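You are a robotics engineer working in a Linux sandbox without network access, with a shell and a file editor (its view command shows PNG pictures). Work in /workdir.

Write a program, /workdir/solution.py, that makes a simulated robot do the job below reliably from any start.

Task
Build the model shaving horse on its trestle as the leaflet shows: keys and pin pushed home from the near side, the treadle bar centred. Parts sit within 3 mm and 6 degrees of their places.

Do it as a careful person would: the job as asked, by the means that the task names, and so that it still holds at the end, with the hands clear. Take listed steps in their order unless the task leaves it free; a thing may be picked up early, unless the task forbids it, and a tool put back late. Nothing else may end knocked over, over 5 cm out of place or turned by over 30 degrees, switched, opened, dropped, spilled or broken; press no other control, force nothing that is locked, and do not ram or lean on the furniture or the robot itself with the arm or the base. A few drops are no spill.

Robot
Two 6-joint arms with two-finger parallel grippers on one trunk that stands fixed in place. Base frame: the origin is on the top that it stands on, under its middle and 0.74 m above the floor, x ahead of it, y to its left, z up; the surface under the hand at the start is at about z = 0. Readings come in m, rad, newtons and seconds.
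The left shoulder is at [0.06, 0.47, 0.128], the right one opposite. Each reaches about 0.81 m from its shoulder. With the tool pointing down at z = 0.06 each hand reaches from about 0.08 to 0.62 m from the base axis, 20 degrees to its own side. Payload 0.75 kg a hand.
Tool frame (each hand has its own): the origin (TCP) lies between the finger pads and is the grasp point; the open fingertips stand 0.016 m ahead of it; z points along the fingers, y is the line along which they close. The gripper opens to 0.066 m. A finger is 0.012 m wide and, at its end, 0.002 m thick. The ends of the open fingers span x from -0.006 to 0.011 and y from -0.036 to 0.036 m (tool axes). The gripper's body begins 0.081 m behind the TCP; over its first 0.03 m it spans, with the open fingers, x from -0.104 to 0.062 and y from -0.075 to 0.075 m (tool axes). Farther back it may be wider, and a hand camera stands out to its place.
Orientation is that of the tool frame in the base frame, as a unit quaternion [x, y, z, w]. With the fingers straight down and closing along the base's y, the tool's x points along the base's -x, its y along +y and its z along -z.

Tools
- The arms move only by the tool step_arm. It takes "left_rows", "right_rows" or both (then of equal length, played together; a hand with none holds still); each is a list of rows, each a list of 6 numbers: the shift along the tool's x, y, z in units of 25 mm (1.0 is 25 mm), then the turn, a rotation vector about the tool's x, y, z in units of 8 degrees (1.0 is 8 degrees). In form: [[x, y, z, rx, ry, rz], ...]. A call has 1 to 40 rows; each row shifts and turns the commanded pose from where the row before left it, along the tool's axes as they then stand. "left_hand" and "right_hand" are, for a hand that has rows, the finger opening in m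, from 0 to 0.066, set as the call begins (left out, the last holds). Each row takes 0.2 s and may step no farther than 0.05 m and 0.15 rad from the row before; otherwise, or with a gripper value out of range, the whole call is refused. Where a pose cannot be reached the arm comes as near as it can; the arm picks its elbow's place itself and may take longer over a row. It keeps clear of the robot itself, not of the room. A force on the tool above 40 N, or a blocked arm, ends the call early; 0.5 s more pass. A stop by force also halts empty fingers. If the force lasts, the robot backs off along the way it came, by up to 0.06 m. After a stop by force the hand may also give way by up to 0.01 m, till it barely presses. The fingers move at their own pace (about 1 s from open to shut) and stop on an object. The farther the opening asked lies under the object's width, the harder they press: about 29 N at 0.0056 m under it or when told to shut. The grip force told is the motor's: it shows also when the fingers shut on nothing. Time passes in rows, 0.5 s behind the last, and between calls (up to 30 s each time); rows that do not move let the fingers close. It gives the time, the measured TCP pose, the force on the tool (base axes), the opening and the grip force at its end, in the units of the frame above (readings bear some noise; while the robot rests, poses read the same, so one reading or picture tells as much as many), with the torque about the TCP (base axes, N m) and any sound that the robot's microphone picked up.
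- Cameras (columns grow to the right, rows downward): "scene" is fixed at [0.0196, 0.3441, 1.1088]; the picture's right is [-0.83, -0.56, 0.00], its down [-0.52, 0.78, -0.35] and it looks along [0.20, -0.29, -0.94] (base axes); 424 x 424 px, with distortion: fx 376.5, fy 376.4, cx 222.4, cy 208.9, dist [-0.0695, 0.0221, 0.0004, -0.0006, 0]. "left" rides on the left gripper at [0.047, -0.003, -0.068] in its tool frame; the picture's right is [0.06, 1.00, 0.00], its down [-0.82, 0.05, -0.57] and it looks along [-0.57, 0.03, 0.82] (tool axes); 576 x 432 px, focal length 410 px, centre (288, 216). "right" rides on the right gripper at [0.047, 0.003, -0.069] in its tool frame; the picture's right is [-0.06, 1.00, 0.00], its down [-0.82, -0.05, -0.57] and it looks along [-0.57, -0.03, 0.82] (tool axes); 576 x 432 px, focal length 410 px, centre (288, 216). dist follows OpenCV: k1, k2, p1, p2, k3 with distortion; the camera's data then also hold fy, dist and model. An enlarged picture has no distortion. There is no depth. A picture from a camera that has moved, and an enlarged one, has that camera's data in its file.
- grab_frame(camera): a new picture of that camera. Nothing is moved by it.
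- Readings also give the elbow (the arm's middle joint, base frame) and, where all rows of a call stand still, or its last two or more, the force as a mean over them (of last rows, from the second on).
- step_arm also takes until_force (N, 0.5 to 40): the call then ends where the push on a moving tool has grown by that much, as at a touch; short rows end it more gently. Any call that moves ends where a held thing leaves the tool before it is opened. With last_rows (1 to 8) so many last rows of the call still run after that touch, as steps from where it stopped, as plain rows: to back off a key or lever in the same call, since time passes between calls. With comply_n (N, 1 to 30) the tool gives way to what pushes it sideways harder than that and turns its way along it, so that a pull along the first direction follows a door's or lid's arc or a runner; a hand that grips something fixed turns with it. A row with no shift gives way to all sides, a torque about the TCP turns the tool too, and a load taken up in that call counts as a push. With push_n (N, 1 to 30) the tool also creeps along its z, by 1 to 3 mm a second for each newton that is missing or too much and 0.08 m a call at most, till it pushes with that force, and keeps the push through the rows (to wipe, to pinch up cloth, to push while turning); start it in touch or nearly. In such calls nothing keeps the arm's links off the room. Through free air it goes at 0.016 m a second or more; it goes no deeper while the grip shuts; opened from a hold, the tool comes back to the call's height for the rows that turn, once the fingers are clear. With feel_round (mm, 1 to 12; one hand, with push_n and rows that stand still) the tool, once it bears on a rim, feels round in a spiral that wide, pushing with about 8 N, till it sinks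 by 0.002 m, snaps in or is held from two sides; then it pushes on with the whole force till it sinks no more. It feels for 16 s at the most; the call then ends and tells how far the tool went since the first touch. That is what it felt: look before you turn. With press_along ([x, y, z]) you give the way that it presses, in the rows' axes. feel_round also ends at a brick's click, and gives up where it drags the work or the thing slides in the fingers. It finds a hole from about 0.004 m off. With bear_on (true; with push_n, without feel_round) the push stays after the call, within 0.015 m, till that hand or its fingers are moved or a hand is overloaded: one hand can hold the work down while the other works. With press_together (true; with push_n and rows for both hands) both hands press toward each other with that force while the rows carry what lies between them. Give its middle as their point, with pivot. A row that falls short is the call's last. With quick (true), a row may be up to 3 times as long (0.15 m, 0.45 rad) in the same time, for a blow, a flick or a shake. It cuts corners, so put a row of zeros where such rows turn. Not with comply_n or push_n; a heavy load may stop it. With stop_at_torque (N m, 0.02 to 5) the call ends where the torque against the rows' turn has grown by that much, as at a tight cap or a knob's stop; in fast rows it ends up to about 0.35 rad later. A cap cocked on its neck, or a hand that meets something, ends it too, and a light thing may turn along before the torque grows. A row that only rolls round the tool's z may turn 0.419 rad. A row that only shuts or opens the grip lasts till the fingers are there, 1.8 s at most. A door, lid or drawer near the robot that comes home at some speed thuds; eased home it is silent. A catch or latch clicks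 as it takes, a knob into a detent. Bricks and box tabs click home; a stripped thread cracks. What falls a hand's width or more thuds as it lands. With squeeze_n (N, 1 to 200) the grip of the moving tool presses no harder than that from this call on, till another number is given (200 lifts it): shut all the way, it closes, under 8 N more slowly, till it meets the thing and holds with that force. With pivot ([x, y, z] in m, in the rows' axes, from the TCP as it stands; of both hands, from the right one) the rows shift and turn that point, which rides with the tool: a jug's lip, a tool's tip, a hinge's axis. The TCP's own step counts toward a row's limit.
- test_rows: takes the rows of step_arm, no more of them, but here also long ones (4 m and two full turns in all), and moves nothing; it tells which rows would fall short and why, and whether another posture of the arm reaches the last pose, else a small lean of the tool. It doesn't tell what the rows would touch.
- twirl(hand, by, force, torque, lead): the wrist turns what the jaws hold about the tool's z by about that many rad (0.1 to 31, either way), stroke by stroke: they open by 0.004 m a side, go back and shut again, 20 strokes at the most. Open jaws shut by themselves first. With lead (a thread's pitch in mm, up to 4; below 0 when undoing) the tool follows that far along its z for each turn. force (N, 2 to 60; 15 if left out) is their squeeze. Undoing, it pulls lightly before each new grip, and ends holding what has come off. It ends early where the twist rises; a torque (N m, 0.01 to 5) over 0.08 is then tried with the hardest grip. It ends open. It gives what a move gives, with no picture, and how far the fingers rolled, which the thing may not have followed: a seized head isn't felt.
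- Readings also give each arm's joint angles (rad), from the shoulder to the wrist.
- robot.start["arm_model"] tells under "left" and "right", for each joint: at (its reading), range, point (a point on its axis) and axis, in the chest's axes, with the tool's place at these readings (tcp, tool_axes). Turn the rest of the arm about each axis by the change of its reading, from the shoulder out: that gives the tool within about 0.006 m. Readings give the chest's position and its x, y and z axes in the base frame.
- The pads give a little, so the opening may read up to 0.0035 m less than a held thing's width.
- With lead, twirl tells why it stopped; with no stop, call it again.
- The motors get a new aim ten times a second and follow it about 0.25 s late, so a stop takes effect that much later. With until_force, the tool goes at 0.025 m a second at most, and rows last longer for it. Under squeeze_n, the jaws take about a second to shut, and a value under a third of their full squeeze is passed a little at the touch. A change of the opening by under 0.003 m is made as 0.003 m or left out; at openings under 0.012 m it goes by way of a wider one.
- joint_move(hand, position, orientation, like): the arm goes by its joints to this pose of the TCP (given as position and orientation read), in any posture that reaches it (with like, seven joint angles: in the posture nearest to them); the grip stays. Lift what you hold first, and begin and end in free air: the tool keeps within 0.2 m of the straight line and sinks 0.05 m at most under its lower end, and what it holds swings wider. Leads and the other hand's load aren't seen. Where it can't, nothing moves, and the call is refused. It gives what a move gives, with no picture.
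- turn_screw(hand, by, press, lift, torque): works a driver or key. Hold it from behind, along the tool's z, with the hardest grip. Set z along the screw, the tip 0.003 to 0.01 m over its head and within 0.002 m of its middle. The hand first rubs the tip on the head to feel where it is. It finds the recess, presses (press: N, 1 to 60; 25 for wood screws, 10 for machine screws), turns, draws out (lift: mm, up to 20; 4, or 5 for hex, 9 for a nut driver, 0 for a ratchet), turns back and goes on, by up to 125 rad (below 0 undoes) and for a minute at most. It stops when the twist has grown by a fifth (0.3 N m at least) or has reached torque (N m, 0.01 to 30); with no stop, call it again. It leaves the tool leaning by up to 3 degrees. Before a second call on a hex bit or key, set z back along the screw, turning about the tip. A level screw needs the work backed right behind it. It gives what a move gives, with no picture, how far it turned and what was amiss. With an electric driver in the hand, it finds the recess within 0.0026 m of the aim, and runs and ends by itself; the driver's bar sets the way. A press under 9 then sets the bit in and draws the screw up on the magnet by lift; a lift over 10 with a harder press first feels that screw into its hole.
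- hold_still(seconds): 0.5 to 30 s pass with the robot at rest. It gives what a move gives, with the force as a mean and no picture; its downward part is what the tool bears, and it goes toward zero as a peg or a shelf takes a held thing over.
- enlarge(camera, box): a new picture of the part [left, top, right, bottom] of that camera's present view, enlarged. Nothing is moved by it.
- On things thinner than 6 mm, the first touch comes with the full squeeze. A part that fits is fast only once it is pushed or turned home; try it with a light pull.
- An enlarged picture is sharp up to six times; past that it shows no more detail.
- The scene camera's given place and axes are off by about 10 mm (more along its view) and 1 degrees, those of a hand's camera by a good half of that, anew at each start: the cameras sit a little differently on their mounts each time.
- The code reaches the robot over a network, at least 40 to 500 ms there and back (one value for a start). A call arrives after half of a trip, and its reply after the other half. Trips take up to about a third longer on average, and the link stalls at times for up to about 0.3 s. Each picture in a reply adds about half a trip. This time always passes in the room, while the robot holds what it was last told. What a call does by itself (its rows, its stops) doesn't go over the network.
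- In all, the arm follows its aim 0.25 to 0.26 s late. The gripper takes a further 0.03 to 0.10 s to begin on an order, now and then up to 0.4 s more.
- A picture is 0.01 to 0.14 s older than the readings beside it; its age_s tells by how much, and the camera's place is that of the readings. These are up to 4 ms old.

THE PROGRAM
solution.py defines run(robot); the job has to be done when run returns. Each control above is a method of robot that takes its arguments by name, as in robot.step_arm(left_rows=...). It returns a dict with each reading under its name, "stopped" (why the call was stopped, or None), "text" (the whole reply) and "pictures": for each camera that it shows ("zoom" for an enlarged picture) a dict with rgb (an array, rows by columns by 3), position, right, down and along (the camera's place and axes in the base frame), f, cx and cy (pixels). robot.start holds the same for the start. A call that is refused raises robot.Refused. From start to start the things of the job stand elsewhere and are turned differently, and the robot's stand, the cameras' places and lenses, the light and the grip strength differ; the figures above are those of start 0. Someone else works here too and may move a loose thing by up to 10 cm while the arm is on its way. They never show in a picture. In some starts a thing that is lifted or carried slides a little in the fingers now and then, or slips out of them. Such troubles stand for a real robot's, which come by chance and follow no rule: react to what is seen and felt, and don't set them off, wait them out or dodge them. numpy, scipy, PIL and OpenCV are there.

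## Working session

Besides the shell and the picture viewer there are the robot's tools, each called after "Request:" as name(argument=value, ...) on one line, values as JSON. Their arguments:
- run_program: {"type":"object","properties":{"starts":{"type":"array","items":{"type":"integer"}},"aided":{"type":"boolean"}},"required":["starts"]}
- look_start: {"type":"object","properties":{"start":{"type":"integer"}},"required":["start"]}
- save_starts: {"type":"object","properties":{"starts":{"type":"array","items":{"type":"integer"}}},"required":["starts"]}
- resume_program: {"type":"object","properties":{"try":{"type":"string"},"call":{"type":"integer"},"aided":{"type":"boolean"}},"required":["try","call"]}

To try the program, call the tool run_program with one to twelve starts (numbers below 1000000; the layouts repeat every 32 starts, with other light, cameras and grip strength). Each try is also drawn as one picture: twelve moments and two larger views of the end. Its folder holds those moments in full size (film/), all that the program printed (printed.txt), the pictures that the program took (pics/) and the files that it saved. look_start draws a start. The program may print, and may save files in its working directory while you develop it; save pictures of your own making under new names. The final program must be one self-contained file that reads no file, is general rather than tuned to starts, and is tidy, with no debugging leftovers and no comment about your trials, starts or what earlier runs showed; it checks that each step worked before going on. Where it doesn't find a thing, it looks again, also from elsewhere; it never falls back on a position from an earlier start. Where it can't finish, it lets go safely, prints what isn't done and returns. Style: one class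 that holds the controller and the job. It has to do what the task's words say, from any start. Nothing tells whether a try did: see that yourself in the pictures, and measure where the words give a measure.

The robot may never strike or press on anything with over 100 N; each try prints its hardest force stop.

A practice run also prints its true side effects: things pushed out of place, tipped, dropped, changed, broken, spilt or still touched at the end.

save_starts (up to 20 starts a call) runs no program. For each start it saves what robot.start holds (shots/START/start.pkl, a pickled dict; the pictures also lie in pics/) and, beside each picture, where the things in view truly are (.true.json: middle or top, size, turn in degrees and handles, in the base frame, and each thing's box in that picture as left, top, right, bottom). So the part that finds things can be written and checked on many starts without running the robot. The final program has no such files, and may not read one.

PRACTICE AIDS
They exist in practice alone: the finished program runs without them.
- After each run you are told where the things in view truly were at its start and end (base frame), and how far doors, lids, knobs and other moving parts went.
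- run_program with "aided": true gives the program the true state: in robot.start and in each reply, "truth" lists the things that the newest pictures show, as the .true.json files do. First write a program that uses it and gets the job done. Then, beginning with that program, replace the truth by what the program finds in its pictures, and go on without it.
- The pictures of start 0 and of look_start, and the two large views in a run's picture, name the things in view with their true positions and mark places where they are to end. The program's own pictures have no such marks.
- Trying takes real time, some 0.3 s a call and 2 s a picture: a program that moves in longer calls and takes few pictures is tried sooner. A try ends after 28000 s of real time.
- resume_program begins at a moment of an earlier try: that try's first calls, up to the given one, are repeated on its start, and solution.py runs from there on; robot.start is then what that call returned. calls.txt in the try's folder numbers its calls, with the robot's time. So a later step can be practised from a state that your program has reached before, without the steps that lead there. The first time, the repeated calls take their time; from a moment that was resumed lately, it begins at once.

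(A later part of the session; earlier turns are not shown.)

Request:
run_program(starts=[211,196,217,223,202,205,193,195], aided=true)

```text
start 211: the program ran to its end; ended at 3493 s after 1428 calls; force stops 0; side effects: none; picture: runs/039_start211/film.png
truly, at the start (base frame, m): model trestle middle [0.412, 0.046, 0.064], turned -95.0 degrees; cherry riser middle [0.571, 0.166, 0.045], turned 80.0 degrees; cherry riser middle [0.643, 0.407, 0.015], turned -35.0 degrees; slotted bridge middle [0.14, 0.081, 0.01], turned -178.0 degrees; maple lever middle [0.523, 0.31, 0.105], turned -87.0 degrees; walnut horse head middle [0.16, -0.317, 0.011], turned 125.0 degrees; brass pivot pin middle [0.329, -0.221, 0.016], turned -90.0 degrees; walnut treadle bar middle [0.332, -0.263, 0.016], turned -90.0 degrees; tapered walnut key middle [0.332, -0.305, 0.017], turned -90.0 degrees; tapered walnut key middle [0.42, -0.405, 0.005], turned -73.0 degrees; tapered walnut key middle [0.238, -0.397, 0.005], turned -13.0 degrees; cherry seat board middle [0.437, -0.343, 0.007], turned -84.0 degrees; green leather seat pad middle [0.177, 0.285, 0.008], turned -77.0 degrees; pin rest middle [0.332, -0.305, 0.007], turned -90.0 degrees; leaflet middle [0.624, -0.13, 0.133], turned -94.0 degrees; slotted block middle [0.52, 0.369, 0.012], turned -87.0 degrees
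truly, at the end (base frame, m): model trestle middle [0.415, 0.047, 0.064], turned -95.0 degrees; cherry riser middle [0.43, 0.2, 0.137], turned -95.0 degrees; cherry riser middle [0.424, 0.141, 0.136], turned -95.0 degrees; slotted bridge middle [0.422, 0.116, 0.147], turned -95.0 degrees; maple lever middle [0.418, 0.081, 0.116], turned -96.0 degrees; walnut horse head middle [0.417, 0.067, 0.178], turned -96.0 degrees; brass pivot pin middle [0.415, 0.081, 0.146], turned -95.0 degrees; walnut treadle bar middle [0.418, 0.082, 0.044], turned -96.0 degrees; tapered walnut key middle [0.418, 0.08, 0.194], turned -96.0 degrees; tapered walnut key middle [0.431, 0.2, 0.163], turned -95.0 degrees; tapered walnut key middle [0.425, 0.14, 0.162], turned -95.0 degrees; cherry seat board middle [0.403, -0.082, 0.114], turned 85.0 degrees; green leather seat pad middle [0.403, -0.082, 0.129], turned -95.0 degrees; pin rest middle [0.332, -0.306, 0.007], turned -90.0 degrees; slotted block middle [0.52, 0.369, 0.012], turned -87.0 degrees; paint carton middle [0.319, -0.655, 0.01], turned -86.0 degrees
truly, parts that move: tan card box left front ear turns from 90 (shut) to 0 (open) degrees: -0 at the start, -0 to -0 on the way, -0 at the end; tan card box inner wall turns from 90 (shut) to 0 (open) degrees: -0 at the start, -0 to -0 on the way, -0 at the end; tan card box front wall turns from 90 (shut) to 0 (open) degrees: -0 at the start, -0 to -0 on the way, -0 at the end; tan card box wall top turns from 90 (shut) to 0 (open) degrees: -0 at the start, -0 to -0 on the way, -0 at the end; tan card box right front ear turns from 90 (shut) to 0 (open) degrees: -0 at the start, -0 to -0 on the way, -0 at the end
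The shaving horse is built.

start 196: the program ran to its end; ended at 3062 s after 1392 calls; force stops 7, the hardest at 52 N; side effects: none; picture: runs/039_start196/film.png
truly, at the start (base frame, m): model trestle middle [0.352, 0.024, 0.064], turned -99.0 degrees; cherry riser middle [0.65, 0.325, 0.015], turned -148.0 degrees; cherry riser middle [0.62, 0.449, 0.045], turned 14.0 degrees; slotted bridge middle [0.4, 0.367, 0.01], turned -74.0 degrees; maple lever middle [0.584, 0.208, 0.105], turned -58.0 degrees; walnut horse head middle [0.19, -0.075, 0.011], turned -129.0 degrees; brass pivot pin middle [0.329, -0.221, 0.016], turned -90.0 degrees; walnut treadle bar middle [0.332, -0.263, 0.016], turned -90.0 degrees; tapered walnut key middle [0.389, -0.311, 0.005], turned -14.0 degrees; tapered walnut key middle [0.434, -0.392, 0.005], turned 29.0 degrees; tapered walnut key middle [0.175, -0.391, 0.005], turned 32.0 degrees; cherry seat board middle [0.47, -0.292, 0.007], turned -89.0 degrees; green leather seat pad middle [0.197, 0.374, 0.008], turned 59.0 degrees; slotted block middle [0.553, 0.259, 0.012], turned -58.0 degrees; pin rest middle [0.332, -0.305, 0.007], turned -90.0 degrees; leaflet middle [0.638, -0.165, 0.133], turned -90.0 degrees
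truly, at the end (base frame, m): model trestle middle [0.352, 0.024, 0.064], turned -99.0 degrees; cherry riser middle [0.367, 0.117, 0.136], turned -99.0 degrees; cherry riser middle [0.376, 0.176, 0.137], turned -99.0 degrees; slotted bridge middle [0.362, 0.092, 0.147], turned -99.0 degrees; maple lever middle [0.357, 0.058, 0.116], turned -99.0 degrees; walnut horse head middle [0.354, 0.044, 0.178], turned -99.0 degrees; brass pivot pin middle [0.353, 0.058, 0.146], turned -99.0 degrees; walnut treadle bar middle [0.359, 0.058, 0.044], turned 81.0 degrees; tapered walnut key middle [0.374, 0.176, 0.163], turned -100.0 degrees; tapered walnut key middle [0.366, 0.117, 0.162], turned -100.0 degrees; tapered walnut key middle [0.174, -0.397, 0.005], turned 30.0 degrees; cherry seat board middle [0.47, -0.292, 0.007], turned -89.0 degrees; green leather seat pad middle [0.197, 0.374, 0.008], turned 59.0 degrees; pin rest middle [0.332, -0.306, 0.007], turned -90.0 degrees; slotted block middle [0.553, 0.259, 0.012], turned -58.0 degrees; paint carton middle [0.319, -0.655, 0.01], turned -86.0 degrees
truly, parts that move: tan card box inner wall turns from 90 (shut) to 0 (open) degrees: -0 at the start, -0 to -0 on the way, -0 at the end; tan card box left front ear turns from 90 (shut) to 0 (open) degrees: -0 at the start, -0 to -0 on the way, -0 at the end; tan card box wall top turns from 90 (shut) to 0 (open) degrees: -0 at the start, -0 to -0 on the way, -0 at the end; tan card box front wall turns from 90 (shut) to 0 (open) degrees: -0 at the start, -0 to -0 on the way, -0 at the end
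Not in place: key, seat, pad.

start 217: the program ran to its end; ended at 4493 s after 1967 calls; force stops 4, the hardest at 53 N; side effects: none; picture: runs/039_start217/film.png
truly, at the start (base frame, m): model trestle middle [0.288, 0.026, 0.064], turned 105.0 degrees; cherry riser middle [0.272, 0.353, 0.025], turned 1.0 degrees; cherry riser middle [0.097, 0.049, 0.045], turned 141.0 degrees; slotted bridge middle [0.234, 0.424, 0.01], turned -86.0 degrees; maple lever middle [0.343, 0.298, 0.105], turned -101.0 degrees; walnut horse head middle [0.083, -0.111, 0.011], turned 104.0 degrees; brass pivot pin middle [0.229, -0.221, 0.016], turned -90.0 degrees; walnut treadle bar middle [0.232, -0.263, 0.016], turned -90.0 degrees; tapered walnut key middle [0.295, -0.306, 0.005], turned -46.0 degrees; tapered walnut key middle [0.397, -0.345, 0.005], turned 135.0 degrees; tapered walnut key middle [0.341, -0.417, 0.005], turned -148.0 degrees; cherry seat board middle [0.018, -0.32, 0.007], turned 82.0 degrees; green leather seat pad middle [0.089, 0.305, 0.008], turned 72.0 degrees; leaflet middle [0.541, -0.208, 0.133], turned -89.0 degrees; slotted block middle [0.354, 0.357, 0.012], turned -101.0 degrees; pin rest middle [0.232, -0.305, 0.007], turned -90.0 degrees
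truly, at the end (base frame, m): model trestle middle [0.287, 0.026, 0.064], turned 105.0 degrees; cherry riser middle [0.311, -0.066, 0.136], turned 104.0 degrees; cherry riser middle [0.326, -0.124, 0.136], turned 105.0 degrees; slotted bridge middle [0.305, -0.042, 0.147], turned 105.0 degrees; maple lever middle [0.295, -0.005, 0.116], turned 104.0 degrees; walnut horse head middle [0.293, 0.002, 0.179], turned 104.0 degrees; walnut treadle bar middle [0.294, 0.0, 0.044], turned 106.0 degrees; tapered walnut key middle [0.312, -0.065, 0.162], turned 105.0 degrees; tapered walnut key middle [0.296, -0.012, 0.194], turned 104.0 degrees; tapered walnut key middle [0.333, -0.122, 0.163], turned 105.0 degrees; cherry seat board middle [0.143, -0.008, 0.007], turned -128.0 degrees; green leather seat pad middle [0.089, 0.305, 0.008], turned 72.0 degrees; slotted block middle [0.354, 0.357, 0.012], turned -101.0 degrees; pin rest middle [0.232, -0.306, 0.007], turned -90.0 degrees; leaflet middle [0.541, -0.208, 0.133], turned -89.0 degrees; paint carton middle [0.219, -0.655, 0.01], turned -86.0 degrees
truly, parts that move: tan card box inner wall turns from 90 (shut) to 0 (open) degrees: -0 at the start, -0 to -0 on the way, -0 at the end
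Not in place: seat, pad.

start 223: the program ran to its end; ended at 3445 s after 1488 calls; force stops 0; side effects: none; picture: runs/039_start223/film.png
truly, at the start (base frame, m): model trestle middle [0.421, 0.037, 0.064], turned 79.0 degrees; cherry riser middle [0.219, 0.333, 0.045], turned 49.0 degrees; cherry riser middle [0.573, 0.27, 0.045], turned 39.0 degrees; slotted bridge middle [0.328, 0.41, 0.01], turned -82.0 degrees; maple lever middle [0.439, 0.304, 0.105], turned -83.0 degrees; walnut horse head middle [0.397, -0.26, 0.011], turned -159.0 degrees; brass pivot pin middle [0.197, -0.106, 0.016], turned -88.0 degrees; walnut treadle bar middle [0.202, -0.148, 0.016], turned -88.0 degrees; tapered walnut key middle [0.203, -0.19, 0.017], turned -88.0 degrees; tapered walnut key middle [0.334, -0.397, 0.005], turned 126.0 degrees; tapered walnut key middle [0.452, -0.467, 0.005], turned 61.0 degrees; cherry seat board middle [0.438, -0.356, 0.007], turned -89.0 degrees; green leather seat pad middle [0.261, 0.039, 0.008], turned 8.0 degrees; pin rest middle [0.203, -0.19, 0.007], turned -88.0 degrees; slotted block middle [0.432, 0.364, 0.012], turned -83.0 degrees; leaflet middle [0.647, -0.175, 0.133], turned -90.0 degrees
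truly, at the end (base frame, m): model trestle middle [0.42, 0.036, 0.064], turned 78.0 degrees; cherry riser middle [0.4, -0.056, 0.136], turned 78.0 degrees; cherry riser middle [0.388, -0.115, 0.137], turned 78.0 degrees; slotted bridge middle [0.405, -0.031, 0.147], turned 78.0 degrees; maple lever middle [0.413, 0.003, 0.116], turned 78.0 degrees; walnut horse head middle [0.415, 0.017, 0.178], turned 78.0 degrees; walnut treadle bar middle [0.413, 0.001, 0.044], turned 78.0 degrees; tapered walnut key middle [0.401, -0.056, 0.162], turned 76.0 degrees; tapered walnut key middle [0.413, 0.005, 0.194], turned 78.0 degrees; tapered walnut key middle [0.387, -0.114, 0.163], turned 78.0 degrees; cherry seat board middle [0.446, 0.163, 0.114], turned -102.0 degrees; green leather seat pad middle [0.446, 0.163, 0.129], turned 78.0 degrees; slotted block middle [0.431, 0.364, 0.012], turned -84.0 degrees; pin rest middle [0.203, -0.191, 0.007], turned -88.0 degrees; paint carton middle [0.319, -0.655, 0.01], turned -86.0 degrees; leaflet middle [0.647, -0.175, 0.133], turned -90.0 degrees
truly, parts that move: tan card box left front ear turns from 90 (shut) to 0 (open) degrees: -0 at the start, -0 to -0 on the way, -0 at the end; tan card box inner wall turns from 90 (shut) to 0 (open) degrees: -0 at the start, -0 to -0 on the way, -0 at the end; tan card box wall top turns from 90 (shut) to 0 (open) degrees: -0 at the start, -0 to -0 on the way, -0 at the end
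The shaving horse is built.

start 202: the program ran to its end; ended at 3376 s after 1384 calls; force stops 0; side effects: none; picture: runs/039_start202/film.png
truly, at the start (base frame, m): model trestle middle [0.357, 0.039, 0.064], turned -92.0 degrees; cherry riser middle [0.664, 0.357, 0.045], turned -21.0 degrees; cherry riser middle [0.509, 0.271, 0.045], turned -62.0 degrees; slotted bridge middle [0.313, 0.387, 0.01], turned -81.0 degrees; maple lever middle [0.446, 0.349, 0.105], turned -96.0 degrees; brass pivot pin middle [0.336, -0.234, 0.016], turned -93.0 degrees; walnut treadle bar middle [0.337, -0.277, 0.016], turned -93.0 degrees; tapered walnut key middle [0.335, -0.318, 0.017], turned -93.0 degrees; tapered walnut key middle [0.144, -0.304, 0.005], turned 134.0 degrees; tapered walnut key middle [0.222, -0.477, 0.005], turned 59.0 degrees; cherry seat board middle [0.441, -0.39, 0.007], turned 88.0 degrees; green leather seat pad middle [0.179, 0.368, 0.008], turned 12.0 degrees; pin rest middle [0.335, -0.318, 0.007], turned -93.0 degrees; leaflet middle [0.636, -0.184, 0.133], turned -94.0 degrees; slotted block middle [0.452, 0.409, 0.012], turned -96.0 degrees
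truly, at the end (base frame, m): model trestle middle [0.367, 0.051, 0.064], turned -93.0 degrees; cherry riser middle [0.371, 0.146, 0.136], turned -93.0 degrees; cherry riser middle [0.375, 0.205, 0.137], turned -93.0 degrees; slotted bridge middle [0.37, 0.121, 0.147], turned -93.0 degrees; maple lever middle [0.369, 0.086, 0.116], turned -93.0 degrees; walnut horse head middle [0.368, 0.072, 0.178], turned -93.0 degrees; brass pivot pin middle [0.364, 0.086, 0.146], turned -93.0 degrees; walnut treadle bar middle [0.368, 0.087, 0.044], turned 87.0 degrees; tapered walnut key middle [0.369, 0.085, 0.194], turned -93.0 degrees; tapered walnut key middle [0.372, 0.145, 0.162], turned -93.0 degrees; tapered walnut key middle [0.375, 0.205, 0.163], turned -92.0 degrees; cherry seat board middle [0.361, -0.079, 0.114], turned 87.0 degrees; green leather seat pad middle [0.36, -0.079, 0.129], turned -93.0 degrees; pin rest middle [0.334, -0.32, 0.007], turned -93.0 degrees; slotted block middle [0.452, 0.409, 0.012], turned -96.0 degrees; paint carton middle [0.319, -0.655, 0.01], turned -86.0 degrees
truly, parts that move: tan card box inner wall turns from 90 (shut) to 0 (open) degrees: -0 at the start, -0 to -0 on the way, -0 at the end; tan card box front wall turns from 90 (shut) to 0 (open) degrees: -0 at the start, -0 to -0 on the way, -0 at the end
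The shaving horse is built.

start 205: the program ran to its end; ended at 3288 s after 1561 calls; force stops 0; side effects: none; picture: runs/039_start205/film.png
truly, at the start (base frame, m): model trestle middle [0.336, -0.009, 0.064], turned -95.0 degrees; cherry riser middle [0.134, 0.069, 0.045], turned -137.0 degrees; cherry riser middle [0.515, 0.183, 0.045], turned -129.0 degrees; slotted bridge middle [0.247, 0.386, 0.01], turned -78.0 degrees; maple lever middle [0.379, 0.314, 0.105], turned -95.0 degrees; walnut horse head middle [0.146, -0.169, 0.011], turned -171.0 degrees; brass pivot pin middle [0.284, -0.296, 0.016], turned -89.0 degrees; walnut treadle bar middle [0.288, -0.338, 0.016], turned -89.0 degrees; tapered walnut key middle [0.393, -0.258, 0.005], turned -45.0 degrees; tapered walnut key middle [0.289, -0.422, 0.017], turned -89.0 degrees; tapered walnut key middle [0.406, -0.354, 0.005], turned -160.0 degrees; cherry seat board middle [0.138, -0.312, 0.007], turned -163.0 degrees; green leather seat pad middle [0.094, 0.263, 0.008], turned 78.0 degrees; slotted block middle [0.385, 0.373, 0.012], turned -95.0 degrees; leaflet middle [0.581, -0.115, 0.133], turned -91.0 degrees; pin rest middle [0.288, -0.38, 0.007], turned -89.0 degrees
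truly, at the end (base frame, m): model trestle middle [0.338, -0.008, 0.064], turned -95.0 degrees; cherry riser middle [0.346, 0.087, 0.136], turned -95.0 degrees; cherry riser middle [0.351, 0.147, 0.137], turned -95.0 degrees; slotted bridge middle [0.344, 0.062, 0.147], turned -95.0 degrees; maple lever middle [0.341, 0.027, 0.116], turned -95.0 degrees; walnut horse head middle [0.339, 0.014, 0.178], turned -95.0 degrees; brass pivot pin middle [0.337, 0.027, 0.146], turned -95.0 degrees; walnut treadle bar middle [0.342, 0.028, 0.044], turned 86.0 degrees; tapered walnut key middle [0.347, 0.086, 0.162], turned -95.0 degrees; tapered walnut key middle [0.341, 0.026, 0.194], turned -95.0 degrees; tapered walnut key middle [0.351, 0.146, 0.163], turned -95.0 degrees; cherry seat board middle [0.326, -0.137, 0.114], turned 85.0 degrees; green leather seat pad middle [0.326, -0.137, 0.129], turned 85.0 degrees; slotted block middle [0.394, 0.389, 0.012], turned -73.0 degrees; pin rest middle [0.288, -0.38, 0.007], turned -89.0 degrees; leaflet middle [0.581, -0.115, 0.133], turned -91.0 degrees
truly, parts that move: tan card box inner wall turns from 90 (shut) to 0 (open) degrees: -0 at the start, -0 to -0 on the way, -0 at the end; tan card box wall top turns from 90 (shut) to 0 (open) degrees: -0 at the start, -0 to -0 on the way, -0 at the end
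The shaving horse is built.

start 193: the program ran to its end; ended at 2618 s after 1251 calls; force stops 0; side effects: none; picture: runs/039_start193/film.png
truly, at the start (base frame, m): model trestle middle [0.353, 0.033, 0.064], turned -94.0 degrees; cherry riser middle [0.583, 0.315, 0.045], turned 92.0 degrees; cherry riser middle [0.625, 0.397, 0.045], turned 83.0 degrees; slotted bridge middle [0.283, 0.464, 0.01], turned -90.0 degrees; maple lever middle [0.391, 0.346, 0.105], turned -84.0 degrees; walnut horse head middle [0.459, -0.24, 0.011], turned -1.0 degrees; brass pivot pin middle [0.338, -0.221, 0.016], turned -92.0 degrees; walnut treadle bar middle [0.34, -0.263, 0.016], turned -92.0 degrees; tapered walnut key middle [0.227, -0.292, 0.005], turned 68.0 degrees; tapered walnut key middle [0.441, -0.473, 0.005], turned 116.0 degrees; tapered walnut key middle [0.149, -0.342, 0.005], turned 118.0 degrees; cherry seat board middle [0.452, -0.393, 0.007], turned -177.0 degrees; green leather seat pad middle [0.095, 0.291, 0.008], turned -31.0 degrees; pin rest middle [0.338, -0.305, 0.007], turned -92.0 degrees; leaflet middle [0.634, -0.104, 0.133], turned -86.0 degrees; slotted block middle [0.384, 0.406, 0.012], turned -84.0 degrees
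truly, at the end (base frame, m): model trestle middle [0.353, 0.033, 0.064], turned -94.0 degrees; cherry riser middle [0.364, 0.186, 0.138], turned -94.0 degrees; cherry riser middle [0.36, 0.127, 0.136], turned -94.0 degrees; slotted bridge middle [0.358, 0.101, 0.147], turned -94.0 degrees; maple lever middle [0.356, 0.067, 0.116], turned -94.0 degrees; walnut horse head middle [0.355, 0.053, 0.178], turned -94.0 degrees; brass pivot pin middle [0.352, 0.067, 0.146], turned -94.0 degrees; walnut treadle bar middle [0.355, 0.067, 0.044], turned 86.0 degrees; tapered walnut key middle [0.365, 0.186, 0.164], turned -94.0 degrees; tapered walnut key middle [0.359, 0.126, 0.162], turned -94.0 degrees; tapered walnut key middle [0.355, 0.066, 0.194], turned -95.0 degrees; cherry seat board middle [0.344, -0.096, 0.114], turned 86.0 degrees; green leather seat pad middle [0.344, -0.096, 0.129], turned 86.0 degrees; slotted block middle [0.384, 0.406, 0.012], turned -84.0 degrees; pin rest middle [0.338, -0.305, 0.007], turned -92.0 degrees; paint carton middle [0.319, -0.655, 0.01], turned -86.0 degrees
truly, parts that move: tan card box left front ear turns from 90 (shut) to 0 (open) degrees: -0 at the start, -0 to -0 on the way, -0 at the end; tan card box inner wall turns from 90 (shut) to 0 (open) degrees: -0 at the start, -0 to -0 on the way, -0 at the end; tan card box wall top turns from 90 (shut) to 0 (open) degrees: -0 at the start, -0 to -0 on the way, -0 at the end
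The shaving horse is built.

start 195: the program ran to its end; ended at 2759 s after 1274 calls; force stops 0; side effects: none; picture: runs/039_start195/film.png
truly, at the start (base frame, m): model trestle middle [0.342, 0.025, 0.064], turned -84.0 degrees; cherry riser middle [0.474, 0.131, 0.045], turned 76.0 degrees; cherry riser middle [0.615, 0.489, 0.045], turned -120.0 degrees; slotted bridge middle [0.362, 0.381, 0.01], turned -96.0 degrees; maple lever middle [0.447, 0.31, 0.105], turned -90.0 degrees; walnut horse head middle [0.466, -0.236, 0.011], turned 19.0 degrees; brass pivot pin middle [0.346, -0.236, 0.016], turned -91.0 degrees; walnut treadle bar middle [0.348, -0.278, 0.016], turned -91.0 degrees; tapered walnut key middle [0.347, -0.32, 0.017], turned -91.0 degrees; tapered walnut key middle [0.455, -0.497, 0.005], turned 89.0 degrees; cherry seat board middle [0.454, -0.371, 0.007], turned -137.0 degrees; green leather seat pad middle [0.232, 0.323, 0.008], turned -16.0 degrees; leaflet middle [0.637, -0.144, 0.133], turned -91.0 degrees; pin rest middle [0.347, -0.32, 0.007], turned -91.0 degrees; slotted block middle [0.447, 0.37, 0.012], turned -90.0 degrees
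truly, at the end (base frame, m): model trestle middle [0.342, 0.025, 0.064], turned -84.0 degrees; cherry riser middle [0.325, 0.178, 0.137], turned -84.0 degrees; cherry riser middle [0.332, 0.119, 0.136], turned -84.0 degrees; slotted bridge middle [0.335, 0.093, 0.147], turned -84.0 degrees; maple lever middle [0.338, 0.059, 0.116], turned -84.0 degrees; walnut horse head middle [0.34, 0.046, 0.178], turned -84.0 degrees; brass pivot pin middle [0.335, 0.058, 0.146], turned -84.0 degrees; walnut treadle bar middle [0.337, 0.059, 0.044], turned 96.0 degrees; tapered walnut key middle [0.333, 0.118, 0.162], turned -84.0 degrees; tapered walnut key middle [0.326, 0.178, 0.163], turned -83.0 degrees; tapered walnut key middle [0.339, 0.058, 0.194], turned -84.0 degrees; cherry seat board middle [0.356, -0.104, 0.114], turned -84.0 degrees; green leather seat pad middle [0.356, -0.104, 0.129], turned 96.0 degrees; pin rest middle [0.347, -0.321, 0.007], turned -91.0 degrees; slotted block middle [0.447, 0.37, 0.012], turned -90.0 degrees; paint carton middle [0.319, -0.655, 0.01], turned -86.0 degrees
truly, parts that move: tan card box left front ear turns from 90 (shut) to 0 (open) degrees: -0 at the start, -0 to -0 on the way, -0 at the end; tan card box inner wall turns from 90 (shut) to 0 (open) degrees: -0 at the start, -0 to -0 on the way, -0 at the end; tan card box wall top turns from 90 (shut) to 0 (open) degrees: -0 at the start, -0 to -0 on the way, -0 at the end
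The shaving horse is built.
```

```bash
cd /workdir; W=150 ./lg 039_start196 0 2000 'STOP|TEXT|build|well' | head -50; W=150 ./lg 039_start196 1050 1250 '===|plan|check|STOP|< |TEXT|find' | head -50
```

```text
95 > build 1
136 well_held [5.8 0. 6.][-0.1 4.3 -0.9] 
152 well_held [5.4 0. 6.6][-0.1 3.8 -1.3] 
155 well_held [5.4 0. 6.6][-0.1 3.7 -1.5] 
164 < build (76s)
164 > build 2
266 < build (116s)
266 > build 3
313 STOP stopped in row 7 (left hand): the held thing left the tool; the commanded pose is now the Ad one
384 < build (124s)
384 > build 4
508 < build (137s)
508 > build 5
631 < build (131s)
631 > build 6
724 < build (133s)
724 > build 7
774 well_held False [-0. 2.2 -6.3][8.8 -0. -0.3] 
805 well_held [-0.2 2. -4.9][7.2 0. -0.1] 
816 well_held False [-0.3 1. -3.7][6.9 0.1 0.1] 
816 well_held False [-0.3 1. -3.7][6.9 0.1 0.1] 
869 well_held [-0.1 0.7 -3.2][2.8 0. 0.3] 
882 well_held [-0.1 1.1 -3.6][2.9 0. 0.2] 
885 well_held [0. 1.2 -3.7][2.9 -0. 0.2] 
888 well_held [-0.1 1.1 -3.5][3.2 0. 0.3] 
891 well_held [-0. 1.1 -3.4][3.3 -0. 0.4] 
894 well_held [-0. 1.1 -3.7][3.1 -0. 0.4] 
897 well_held [0. 1. -3.6][3.2 -0. 0.3] 
900 well_held [-0. 2. -5.3][4.3 -0. -0.1] 
909 < build (219s)
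909 > build 8
1037 < build (138s)
1037 > build 9
1123 < build (85s)
1123 > build 10
1138 TEXT right hand out of reach, approached as far as the arm can: row 2 (row 2: the arm would meet the robot's body; short by 0.004 m and 0.017 rad
1163 TEXT right hand out of reach, approached as far as the arm can: row 17 (row 17: the arm would meet the robot's body; short by 0.011 m and 0.07 ra
1186 TEXT right hand out of reach, approached as far as the arm can: row 32 (row 32: the arm would meet the robot's body; short by 0.01 m and 0.052 ra
1219 STOP stopped in row 5 (right hand): the force on the tool passed its limit at 52 N (the readings are from after the stop); the commanded pose is 
1243 STOP stopped in row 6 (right hand): the force on the tool passed its limit at 50 N (the readings are from after the stop); the commanded pose is 
1269 STOP stopped in row 5 (right hand): the force on the tool passed its limit at 46 N (the readings are from after the stop); the commanded pose is 
1294 STOP stopped in row 6 (right hand): the force on the tool passed its limit at 45 N (the readings are from after the stop); the commanded pose is 
1308 TEXT right hand out of reach, approached as far as the arm can: row 21 (row 21: the arm would meet the robot's body; short by 0.007 m and 0.07 ra
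1321 TEXT right hand out of reach, approached as far as the arm can: row 26 (row 26: the arm would meet the robot's body; short by 0.011 m and 0.052 r
1344 STOP stopped in row 5 (right hand): the force on the tool passed its limit at 44 N (the readings are from after the stop); the commanded pose is 
1366 STOP stopped in row 5 (right hand): the force on the tool passed its limit at 49 N (the readings are from after the stop); the commanded pose is 
1388 STOP stopped in row 9 (right hand): the force on the tool passed its limit at 40 N (the readings are from after the stop); the commanded pose is 
1390 < build False (767s)
1064 < pick (11s)
1117 < insert (50s)
1121 < release 
1123 find_depth #182 sh 0.82 [174. 222.] depth 0.1 
1123 check head:built@[35.3 4.8 16.7] depth 0.1 
1123 < build (85s)
1124 === checkpoint 1124 key
1129 < inspect 
1129 plan key:loose@[17.2 -38.9 0.5] R cost 18.7 at [3.2 -27.4 16.8] z [-0.5 0.3 -0.8] w 11 relay 
1138 TEXT right hand out of reach, approached as far as the arm can: row 2 (row 2: the arm would meet the robot's body; short by 0.004 m and 0.017 rad
1141 < pick False 
1151 find_trestle #187 sh 0.78 [34.7 2.7] -98.8 (7s)
1152 === checkpoint 1152 key
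1158 find key:loose@[17.3 -38.9 0.5] 
1158 < search 
1161 < inspect 
1161 plan key:loose@[17.3 -38.9 0.5] R cost 19.0 at [3.4 -23.2 17.5] z [-0.2 -0.1 -1.] w 13 relay 
1163 TEXT right hand out of reach, approached as far as the arm can: row 17 (row 17: the arm would meet the robot's body; short by 0.011 m and 0.07 ra
1164 < pick False 
1174 find_trestle #190 sh 0.79 [34.7 2.7] -98.8 (8s)
1175 === checkpoint 1175 key
1181 find key:loose@[17.3 -38.9 0.5] 
1181 < search 
1184 < inspect 
1184 plan key:loose@[17.3 -38.9 0.5] R cost 18.8 at [3.7 -24.9 16.8] z [-0.3 -0. -1.] w 12 relay 
1186 TEXT right hand out of reach, approached as far as the arm can: row 32 (row 32: the arm would meet the robot's body; short by 0.01 m and 0.052 ra
1187 < pick False 
1197 find_trestle #193 sh 0.79 [34.7 2.7] -98.8 (8s)
1198 === checkpoint 1198 key
1204 find key:loose@[17.3 -38.9 0.5] 
1204 < search 
1207 < inspect 
1207 plan key:loose@[17.3 -38.9 0.5] R cost 19.0 at [4.1 -22.8 14.7] z [-0.5 0.3 -0.8] w 12 relay 
1207 plan_drag R cost 2.2 shift [10.7 -9. 0.] at [17.7 -38.6 2.6] z [-0.2 -0.2 -0.9] (95s)
1219 STOP stopped in row 5 (right hand): the force on the tool passed its limit at 52 N (the readings are from after the stop); the commanded pose is 
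1221 < drag (106s)
1222 === checkpoint 1222 key
1228 find key:loose@[17.3 -39.1 0.5] 
1228 < search 
1231 < inspect 
1231 plan key:loose@[17.3 -39.2 0.5] R cost 19.3 at [4.5 -29.9 14.7] z [-0.6 0.3 -0.8] w 13 relay 
1231 plan_drag R cost 2.1 shift [13.2 -4.8 0.] at [18. -39.1 2.6] z [-0.3 -0.1 -0.9] (75s)
1243 STOP stopped in row 6 (right hand): the force on the tool passed its limit at 50 N (the readings are from after the stop); the commanded pose is 
1245 < drag (85s)
1246 === checkpoint 1246 key
```

```bash
cd /workdir; W=150 ./lg 039_start217 0 2000 'STOP|TEXT|> build|well' | head -40; W=150 ./lg 039_start217 1480 2000 '===|plan|check|STOP|< |TEXT|find' | head -60
```

```text
96 > build 1
159 > build 2
249 > build 3
309 > build 4
394 > build 5
490 > build 6
573 > build 7
648 > build 8
809 > build 9
879 > build 10
976 > build 11
991 STOP stopped in row 5 (right hand): the force on the tool passed its limit at 52 N (the readings are from after the stop); the commanded pose is n
1013 STOP stopped in row 5 (right hand): the force on the tool passed its limit at 53 N (the readings are from after the stop); the commanded pose is 
1035 STOP stopped in row 6 (right hand): the force on the tool passed its limit at 40 N (the readings are from after the stop); the commanded pose is 
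1058 STOP stopped in row 6 (right hand): the force on the tool passed its limit at 41 N (the readings are from after the stop); the commanded pose is 
1875 TEXT heard: thud
1497 find False seat:loose 
1544 find False seat:loose 
1544 < search False (89s)
1545 === checkpoint 1545 seat
1594 find False seat:loose 
1643 find False seat:loose 
1643 < search False (103s)
1644 === checkpoint 1644 seat
1691 find False seat:loose 
1738 find False seat:loose 
1738 < search False (92s)
1739 === checkpoint 1739 seat
1787 find False seat:loose 
1834 find False seat:loose 
1834 < search False (93s)
1835 === checkpoint 1835 seat
1875 TEXT heard: thud
1884 find False seat:loose 
1930 find seat:loose@[38.8 2.4 -0.1] 
1930 < search (75s)
1933 < inspect 
1933 plan seat:loose@[38.7 2.4 -0.1] R cost 24.3 at [-0.5 14.5 22.8] z [-0.2 0.3 -0.9] w 60 relay 
1955 < pick (16s)
1965 < release 
1965 < put_down (13s)
1965 < build False (1015s)
```

```bash
cd /workdir && wc -l src/*.py
```

```text
   239 src/a_geometry.py
   140 src/b_models.py
   243 src/c_vision.py
   167 src/c_vision2.py
   223 src/d_arm.py
   294 src/f_class.py
   268 src/g_survey.py
   161 src/h_plan.py
   210 src/i_measure.py
   326 src/j_work.py
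  2271 total
```

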